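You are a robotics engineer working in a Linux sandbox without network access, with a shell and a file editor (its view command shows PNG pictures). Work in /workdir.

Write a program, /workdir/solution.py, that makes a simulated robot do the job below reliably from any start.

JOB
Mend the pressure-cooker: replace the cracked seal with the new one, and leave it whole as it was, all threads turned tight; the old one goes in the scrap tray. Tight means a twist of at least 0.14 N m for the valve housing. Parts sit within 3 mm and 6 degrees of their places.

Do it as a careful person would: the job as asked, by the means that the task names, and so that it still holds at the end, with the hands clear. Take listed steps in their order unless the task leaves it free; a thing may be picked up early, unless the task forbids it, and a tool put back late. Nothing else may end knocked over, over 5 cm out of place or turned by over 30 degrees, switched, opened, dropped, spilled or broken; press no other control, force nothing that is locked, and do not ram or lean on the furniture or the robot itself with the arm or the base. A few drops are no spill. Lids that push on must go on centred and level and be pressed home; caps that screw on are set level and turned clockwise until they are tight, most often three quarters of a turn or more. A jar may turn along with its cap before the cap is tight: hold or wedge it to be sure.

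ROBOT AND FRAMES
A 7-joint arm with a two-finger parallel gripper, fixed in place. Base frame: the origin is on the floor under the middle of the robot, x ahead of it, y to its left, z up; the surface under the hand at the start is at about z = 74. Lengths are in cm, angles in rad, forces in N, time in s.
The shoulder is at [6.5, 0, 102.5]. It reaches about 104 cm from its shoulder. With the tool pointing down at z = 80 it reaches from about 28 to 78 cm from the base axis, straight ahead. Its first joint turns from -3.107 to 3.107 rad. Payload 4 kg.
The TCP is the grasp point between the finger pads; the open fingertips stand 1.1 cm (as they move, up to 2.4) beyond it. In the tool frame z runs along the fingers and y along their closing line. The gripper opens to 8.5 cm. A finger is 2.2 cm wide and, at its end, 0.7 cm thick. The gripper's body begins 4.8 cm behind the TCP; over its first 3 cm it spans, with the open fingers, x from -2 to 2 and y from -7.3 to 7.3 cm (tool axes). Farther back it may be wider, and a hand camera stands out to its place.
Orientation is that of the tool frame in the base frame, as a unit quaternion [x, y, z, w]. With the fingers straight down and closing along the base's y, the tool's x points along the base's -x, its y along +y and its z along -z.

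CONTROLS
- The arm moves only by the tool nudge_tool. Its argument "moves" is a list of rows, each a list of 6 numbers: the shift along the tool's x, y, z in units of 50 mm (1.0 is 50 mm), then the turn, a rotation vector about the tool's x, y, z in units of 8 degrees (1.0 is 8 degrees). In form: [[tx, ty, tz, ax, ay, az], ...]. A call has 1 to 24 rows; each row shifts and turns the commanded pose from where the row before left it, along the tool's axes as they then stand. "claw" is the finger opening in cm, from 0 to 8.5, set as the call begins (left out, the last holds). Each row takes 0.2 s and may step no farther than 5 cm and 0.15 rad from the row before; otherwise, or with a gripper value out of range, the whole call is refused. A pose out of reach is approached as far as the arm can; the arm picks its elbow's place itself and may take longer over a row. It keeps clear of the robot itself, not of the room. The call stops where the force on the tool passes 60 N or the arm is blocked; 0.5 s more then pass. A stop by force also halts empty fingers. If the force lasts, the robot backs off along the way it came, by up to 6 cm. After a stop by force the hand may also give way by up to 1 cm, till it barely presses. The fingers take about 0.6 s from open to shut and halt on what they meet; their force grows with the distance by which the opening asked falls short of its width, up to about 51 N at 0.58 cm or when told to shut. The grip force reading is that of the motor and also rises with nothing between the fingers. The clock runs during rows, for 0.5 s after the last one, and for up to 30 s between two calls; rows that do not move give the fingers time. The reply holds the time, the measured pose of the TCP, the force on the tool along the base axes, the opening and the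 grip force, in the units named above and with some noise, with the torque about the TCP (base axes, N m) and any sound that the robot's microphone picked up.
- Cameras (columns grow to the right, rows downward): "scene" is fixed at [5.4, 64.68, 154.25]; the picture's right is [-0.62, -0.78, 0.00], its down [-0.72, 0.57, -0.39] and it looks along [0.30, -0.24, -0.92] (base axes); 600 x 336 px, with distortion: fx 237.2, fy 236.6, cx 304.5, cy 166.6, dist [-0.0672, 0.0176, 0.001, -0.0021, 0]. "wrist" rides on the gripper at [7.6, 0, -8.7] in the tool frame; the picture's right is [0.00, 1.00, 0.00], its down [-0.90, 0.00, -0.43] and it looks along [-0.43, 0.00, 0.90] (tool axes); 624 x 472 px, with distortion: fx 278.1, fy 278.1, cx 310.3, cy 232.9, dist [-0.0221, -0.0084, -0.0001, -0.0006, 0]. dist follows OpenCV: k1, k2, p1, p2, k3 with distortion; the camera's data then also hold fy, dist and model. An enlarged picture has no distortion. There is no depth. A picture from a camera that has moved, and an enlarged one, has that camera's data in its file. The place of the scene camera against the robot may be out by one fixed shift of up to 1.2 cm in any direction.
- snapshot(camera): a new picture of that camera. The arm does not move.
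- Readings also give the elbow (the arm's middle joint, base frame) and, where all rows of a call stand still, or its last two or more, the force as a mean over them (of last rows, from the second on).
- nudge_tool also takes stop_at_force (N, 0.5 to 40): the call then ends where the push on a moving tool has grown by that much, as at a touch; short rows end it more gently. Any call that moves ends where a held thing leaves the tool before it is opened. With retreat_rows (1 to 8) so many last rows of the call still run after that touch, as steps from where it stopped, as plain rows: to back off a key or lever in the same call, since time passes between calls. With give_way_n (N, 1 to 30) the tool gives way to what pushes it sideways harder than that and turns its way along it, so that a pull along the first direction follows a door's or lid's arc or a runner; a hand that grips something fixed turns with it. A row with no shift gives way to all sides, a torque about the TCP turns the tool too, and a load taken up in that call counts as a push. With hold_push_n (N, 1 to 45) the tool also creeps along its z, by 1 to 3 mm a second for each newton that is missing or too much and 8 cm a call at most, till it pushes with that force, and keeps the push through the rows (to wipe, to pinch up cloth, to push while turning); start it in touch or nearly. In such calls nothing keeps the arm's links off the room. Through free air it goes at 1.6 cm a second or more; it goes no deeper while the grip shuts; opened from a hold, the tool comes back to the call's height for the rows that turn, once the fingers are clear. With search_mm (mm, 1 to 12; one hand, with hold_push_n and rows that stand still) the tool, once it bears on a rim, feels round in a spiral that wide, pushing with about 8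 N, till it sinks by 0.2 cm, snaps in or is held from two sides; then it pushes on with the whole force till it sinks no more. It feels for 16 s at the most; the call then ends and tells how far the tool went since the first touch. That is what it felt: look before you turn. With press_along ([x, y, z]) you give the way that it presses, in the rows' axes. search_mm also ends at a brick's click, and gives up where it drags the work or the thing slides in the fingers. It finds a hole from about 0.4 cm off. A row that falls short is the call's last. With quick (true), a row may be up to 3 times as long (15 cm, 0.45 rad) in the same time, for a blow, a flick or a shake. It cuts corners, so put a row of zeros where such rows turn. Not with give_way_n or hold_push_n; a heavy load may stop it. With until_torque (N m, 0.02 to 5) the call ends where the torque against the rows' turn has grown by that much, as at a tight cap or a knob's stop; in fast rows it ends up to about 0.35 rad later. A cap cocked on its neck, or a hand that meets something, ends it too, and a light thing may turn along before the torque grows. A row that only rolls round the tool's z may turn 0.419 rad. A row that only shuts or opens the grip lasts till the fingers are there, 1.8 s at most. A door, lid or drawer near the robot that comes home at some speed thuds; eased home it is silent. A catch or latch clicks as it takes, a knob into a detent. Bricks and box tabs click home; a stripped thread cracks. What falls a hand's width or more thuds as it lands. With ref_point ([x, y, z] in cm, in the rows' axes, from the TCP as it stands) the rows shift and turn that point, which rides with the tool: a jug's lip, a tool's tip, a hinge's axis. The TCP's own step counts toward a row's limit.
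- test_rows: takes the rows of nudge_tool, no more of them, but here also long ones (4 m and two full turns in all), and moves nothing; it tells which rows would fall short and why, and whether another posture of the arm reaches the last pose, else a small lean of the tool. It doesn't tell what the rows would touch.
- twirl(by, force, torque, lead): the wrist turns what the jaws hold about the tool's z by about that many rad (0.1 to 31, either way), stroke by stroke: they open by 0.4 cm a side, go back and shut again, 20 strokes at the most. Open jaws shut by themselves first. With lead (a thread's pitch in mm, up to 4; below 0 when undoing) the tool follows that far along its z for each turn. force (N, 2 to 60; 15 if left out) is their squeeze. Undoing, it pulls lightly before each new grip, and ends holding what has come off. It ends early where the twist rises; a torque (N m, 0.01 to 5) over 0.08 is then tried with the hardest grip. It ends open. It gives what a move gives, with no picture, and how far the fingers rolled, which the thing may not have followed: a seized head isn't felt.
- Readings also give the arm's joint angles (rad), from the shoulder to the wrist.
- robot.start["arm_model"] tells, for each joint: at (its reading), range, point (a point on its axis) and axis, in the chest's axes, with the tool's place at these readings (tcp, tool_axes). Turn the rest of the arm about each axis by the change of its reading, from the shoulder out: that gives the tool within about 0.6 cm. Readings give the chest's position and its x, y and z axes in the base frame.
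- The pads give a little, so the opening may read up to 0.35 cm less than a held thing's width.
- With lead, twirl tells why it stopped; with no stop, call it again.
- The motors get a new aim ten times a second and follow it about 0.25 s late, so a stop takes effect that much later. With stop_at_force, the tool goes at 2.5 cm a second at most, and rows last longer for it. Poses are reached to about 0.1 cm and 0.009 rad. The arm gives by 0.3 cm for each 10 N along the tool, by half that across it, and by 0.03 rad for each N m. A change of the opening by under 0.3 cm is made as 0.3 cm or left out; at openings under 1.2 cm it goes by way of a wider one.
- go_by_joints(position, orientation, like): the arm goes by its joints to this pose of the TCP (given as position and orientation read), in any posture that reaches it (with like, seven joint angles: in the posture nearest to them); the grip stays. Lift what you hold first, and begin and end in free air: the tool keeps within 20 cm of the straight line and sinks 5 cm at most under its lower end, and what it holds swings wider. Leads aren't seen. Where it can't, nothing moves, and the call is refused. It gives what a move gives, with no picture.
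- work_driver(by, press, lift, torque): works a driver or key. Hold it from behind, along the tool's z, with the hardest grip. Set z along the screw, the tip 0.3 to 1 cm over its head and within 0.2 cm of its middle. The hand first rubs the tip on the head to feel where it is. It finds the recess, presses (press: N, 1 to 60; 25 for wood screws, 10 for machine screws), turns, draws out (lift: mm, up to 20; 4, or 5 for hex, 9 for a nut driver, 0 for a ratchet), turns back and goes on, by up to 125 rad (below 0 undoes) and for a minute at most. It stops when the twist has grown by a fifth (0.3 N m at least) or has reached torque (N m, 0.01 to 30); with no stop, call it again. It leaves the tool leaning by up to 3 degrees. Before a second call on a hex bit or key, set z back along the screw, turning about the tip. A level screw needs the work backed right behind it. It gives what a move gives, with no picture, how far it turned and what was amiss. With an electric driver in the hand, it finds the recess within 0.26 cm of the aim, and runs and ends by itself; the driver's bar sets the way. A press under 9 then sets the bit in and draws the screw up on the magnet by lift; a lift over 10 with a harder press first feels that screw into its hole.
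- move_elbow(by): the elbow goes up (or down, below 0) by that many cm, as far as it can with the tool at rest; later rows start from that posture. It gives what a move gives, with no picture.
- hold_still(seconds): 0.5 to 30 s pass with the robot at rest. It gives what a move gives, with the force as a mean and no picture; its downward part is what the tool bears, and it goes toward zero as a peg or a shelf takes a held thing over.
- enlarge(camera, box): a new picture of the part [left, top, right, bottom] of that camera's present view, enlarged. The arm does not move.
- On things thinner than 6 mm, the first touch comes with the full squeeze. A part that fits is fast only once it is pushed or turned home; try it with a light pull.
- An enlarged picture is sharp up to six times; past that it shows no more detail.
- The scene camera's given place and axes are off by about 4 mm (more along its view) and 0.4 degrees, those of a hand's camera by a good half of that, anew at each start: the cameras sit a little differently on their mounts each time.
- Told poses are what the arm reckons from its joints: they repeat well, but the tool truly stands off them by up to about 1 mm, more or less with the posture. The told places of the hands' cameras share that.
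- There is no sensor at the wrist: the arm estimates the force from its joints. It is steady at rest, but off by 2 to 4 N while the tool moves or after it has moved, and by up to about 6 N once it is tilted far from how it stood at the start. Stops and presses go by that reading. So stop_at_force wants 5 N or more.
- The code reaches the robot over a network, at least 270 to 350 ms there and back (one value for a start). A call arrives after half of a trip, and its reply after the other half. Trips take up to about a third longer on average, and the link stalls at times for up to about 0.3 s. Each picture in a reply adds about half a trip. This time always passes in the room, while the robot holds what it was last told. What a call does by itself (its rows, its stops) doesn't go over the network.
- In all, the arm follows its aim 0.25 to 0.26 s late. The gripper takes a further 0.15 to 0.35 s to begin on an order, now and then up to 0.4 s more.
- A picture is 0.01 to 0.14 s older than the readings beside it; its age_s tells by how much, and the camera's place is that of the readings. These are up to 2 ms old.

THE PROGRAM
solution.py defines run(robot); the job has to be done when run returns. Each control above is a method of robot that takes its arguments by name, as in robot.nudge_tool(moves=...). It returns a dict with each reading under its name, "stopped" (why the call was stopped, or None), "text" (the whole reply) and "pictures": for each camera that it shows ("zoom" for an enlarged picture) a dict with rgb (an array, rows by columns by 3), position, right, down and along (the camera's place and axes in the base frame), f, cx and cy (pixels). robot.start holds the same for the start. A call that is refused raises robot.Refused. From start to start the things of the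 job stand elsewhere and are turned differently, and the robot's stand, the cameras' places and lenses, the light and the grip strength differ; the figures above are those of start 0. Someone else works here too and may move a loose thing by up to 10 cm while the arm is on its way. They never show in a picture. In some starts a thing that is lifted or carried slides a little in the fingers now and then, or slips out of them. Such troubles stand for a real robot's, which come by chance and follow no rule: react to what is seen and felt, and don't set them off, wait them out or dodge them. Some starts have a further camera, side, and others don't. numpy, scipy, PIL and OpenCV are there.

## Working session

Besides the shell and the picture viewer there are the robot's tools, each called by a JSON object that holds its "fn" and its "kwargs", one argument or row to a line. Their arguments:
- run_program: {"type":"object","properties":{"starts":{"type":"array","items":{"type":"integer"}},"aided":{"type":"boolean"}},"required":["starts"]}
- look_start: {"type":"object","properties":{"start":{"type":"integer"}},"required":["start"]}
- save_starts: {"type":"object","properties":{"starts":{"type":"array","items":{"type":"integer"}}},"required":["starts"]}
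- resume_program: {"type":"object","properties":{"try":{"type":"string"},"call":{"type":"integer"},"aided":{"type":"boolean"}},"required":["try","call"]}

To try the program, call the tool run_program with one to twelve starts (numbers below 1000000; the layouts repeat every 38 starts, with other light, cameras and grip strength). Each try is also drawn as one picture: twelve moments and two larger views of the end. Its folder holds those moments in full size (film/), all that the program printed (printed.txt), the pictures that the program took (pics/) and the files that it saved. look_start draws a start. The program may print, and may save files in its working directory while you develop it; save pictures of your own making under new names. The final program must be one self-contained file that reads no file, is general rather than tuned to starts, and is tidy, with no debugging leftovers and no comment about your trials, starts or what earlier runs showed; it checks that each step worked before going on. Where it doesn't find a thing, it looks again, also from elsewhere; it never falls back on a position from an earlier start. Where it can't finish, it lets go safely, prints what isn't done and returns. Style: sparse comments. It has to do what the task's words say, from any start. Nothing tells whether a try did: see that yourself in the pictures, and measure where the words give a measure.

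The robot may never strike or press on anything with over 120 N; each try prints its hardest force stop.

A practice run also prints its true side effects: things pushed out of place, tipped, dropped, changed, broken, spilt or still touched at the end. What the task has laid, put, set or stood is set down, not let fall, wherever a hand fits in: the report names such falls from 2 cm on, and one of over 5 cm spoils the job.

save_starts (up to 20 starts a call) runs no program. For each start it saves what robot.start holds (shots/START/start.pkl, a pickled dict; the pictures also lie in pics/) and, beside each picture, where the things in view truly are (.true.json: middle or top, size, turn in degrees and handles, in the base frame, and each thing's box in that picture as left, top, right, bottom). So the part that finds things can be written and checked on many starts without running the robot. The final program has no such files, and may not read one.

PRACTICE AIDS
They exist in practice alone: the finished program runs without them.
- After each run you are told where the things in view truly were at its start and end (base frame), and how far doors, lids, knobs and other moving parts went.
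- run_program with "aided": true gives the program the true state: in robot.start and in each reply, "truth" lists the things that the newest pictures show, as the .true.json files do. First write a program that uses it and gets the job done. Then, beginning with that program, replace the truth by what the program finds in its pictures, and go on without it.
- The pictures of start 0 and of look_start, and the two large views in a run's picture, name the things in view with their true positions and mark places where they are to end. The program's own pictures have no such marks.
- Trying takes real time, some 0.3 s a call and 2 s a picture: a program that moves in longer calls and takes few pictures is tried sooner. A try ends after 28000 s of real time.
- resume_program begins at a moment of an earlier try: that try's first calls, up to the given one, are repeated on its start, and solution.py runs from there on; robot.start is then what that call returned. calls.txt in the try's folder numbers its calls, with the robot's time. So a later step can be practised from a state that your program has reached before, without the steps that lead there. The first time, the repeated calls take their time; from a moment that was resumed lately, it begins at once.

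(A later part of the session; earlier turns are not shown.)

```bash
cd /workdir && ls runs | grep '^041' ; ls runs/041_start155; find runs/041_start155 dev/v8 -maxdepth 2 -name '*.py' | xargs -r md5sum; rm -rf __pycache__
```

```text
041_start137
041_start139
041_start146
041_start147
041_start148
041_start149
041_start150
041_start151
041_start152
041_start153
041_start154
041_start155
calls.txt
film
film.png
pics
printed.txt
solution.py
0fc8aa5b2ee6a36f260043453b4768b0  runs/041_start155/solution.py
4ac9c34ac55143bd9bf11a858e0954b3  dev/v8/arm.py
7c3281093c43311debdda76c876f9ac2  dev/v8/parts.py
0fc8aa5b2ee6a36f260043453b4768b0  dev/v8/solution.py
d556ad74503c42f94c53644d0d603393  dev/v8/eyes.py
3939a5a1729e67d7943c248f5078bba7  dev/v8/job.py
df7c01c4b70d9cf2369396aa42e73e79  dev/v8/see.py
```

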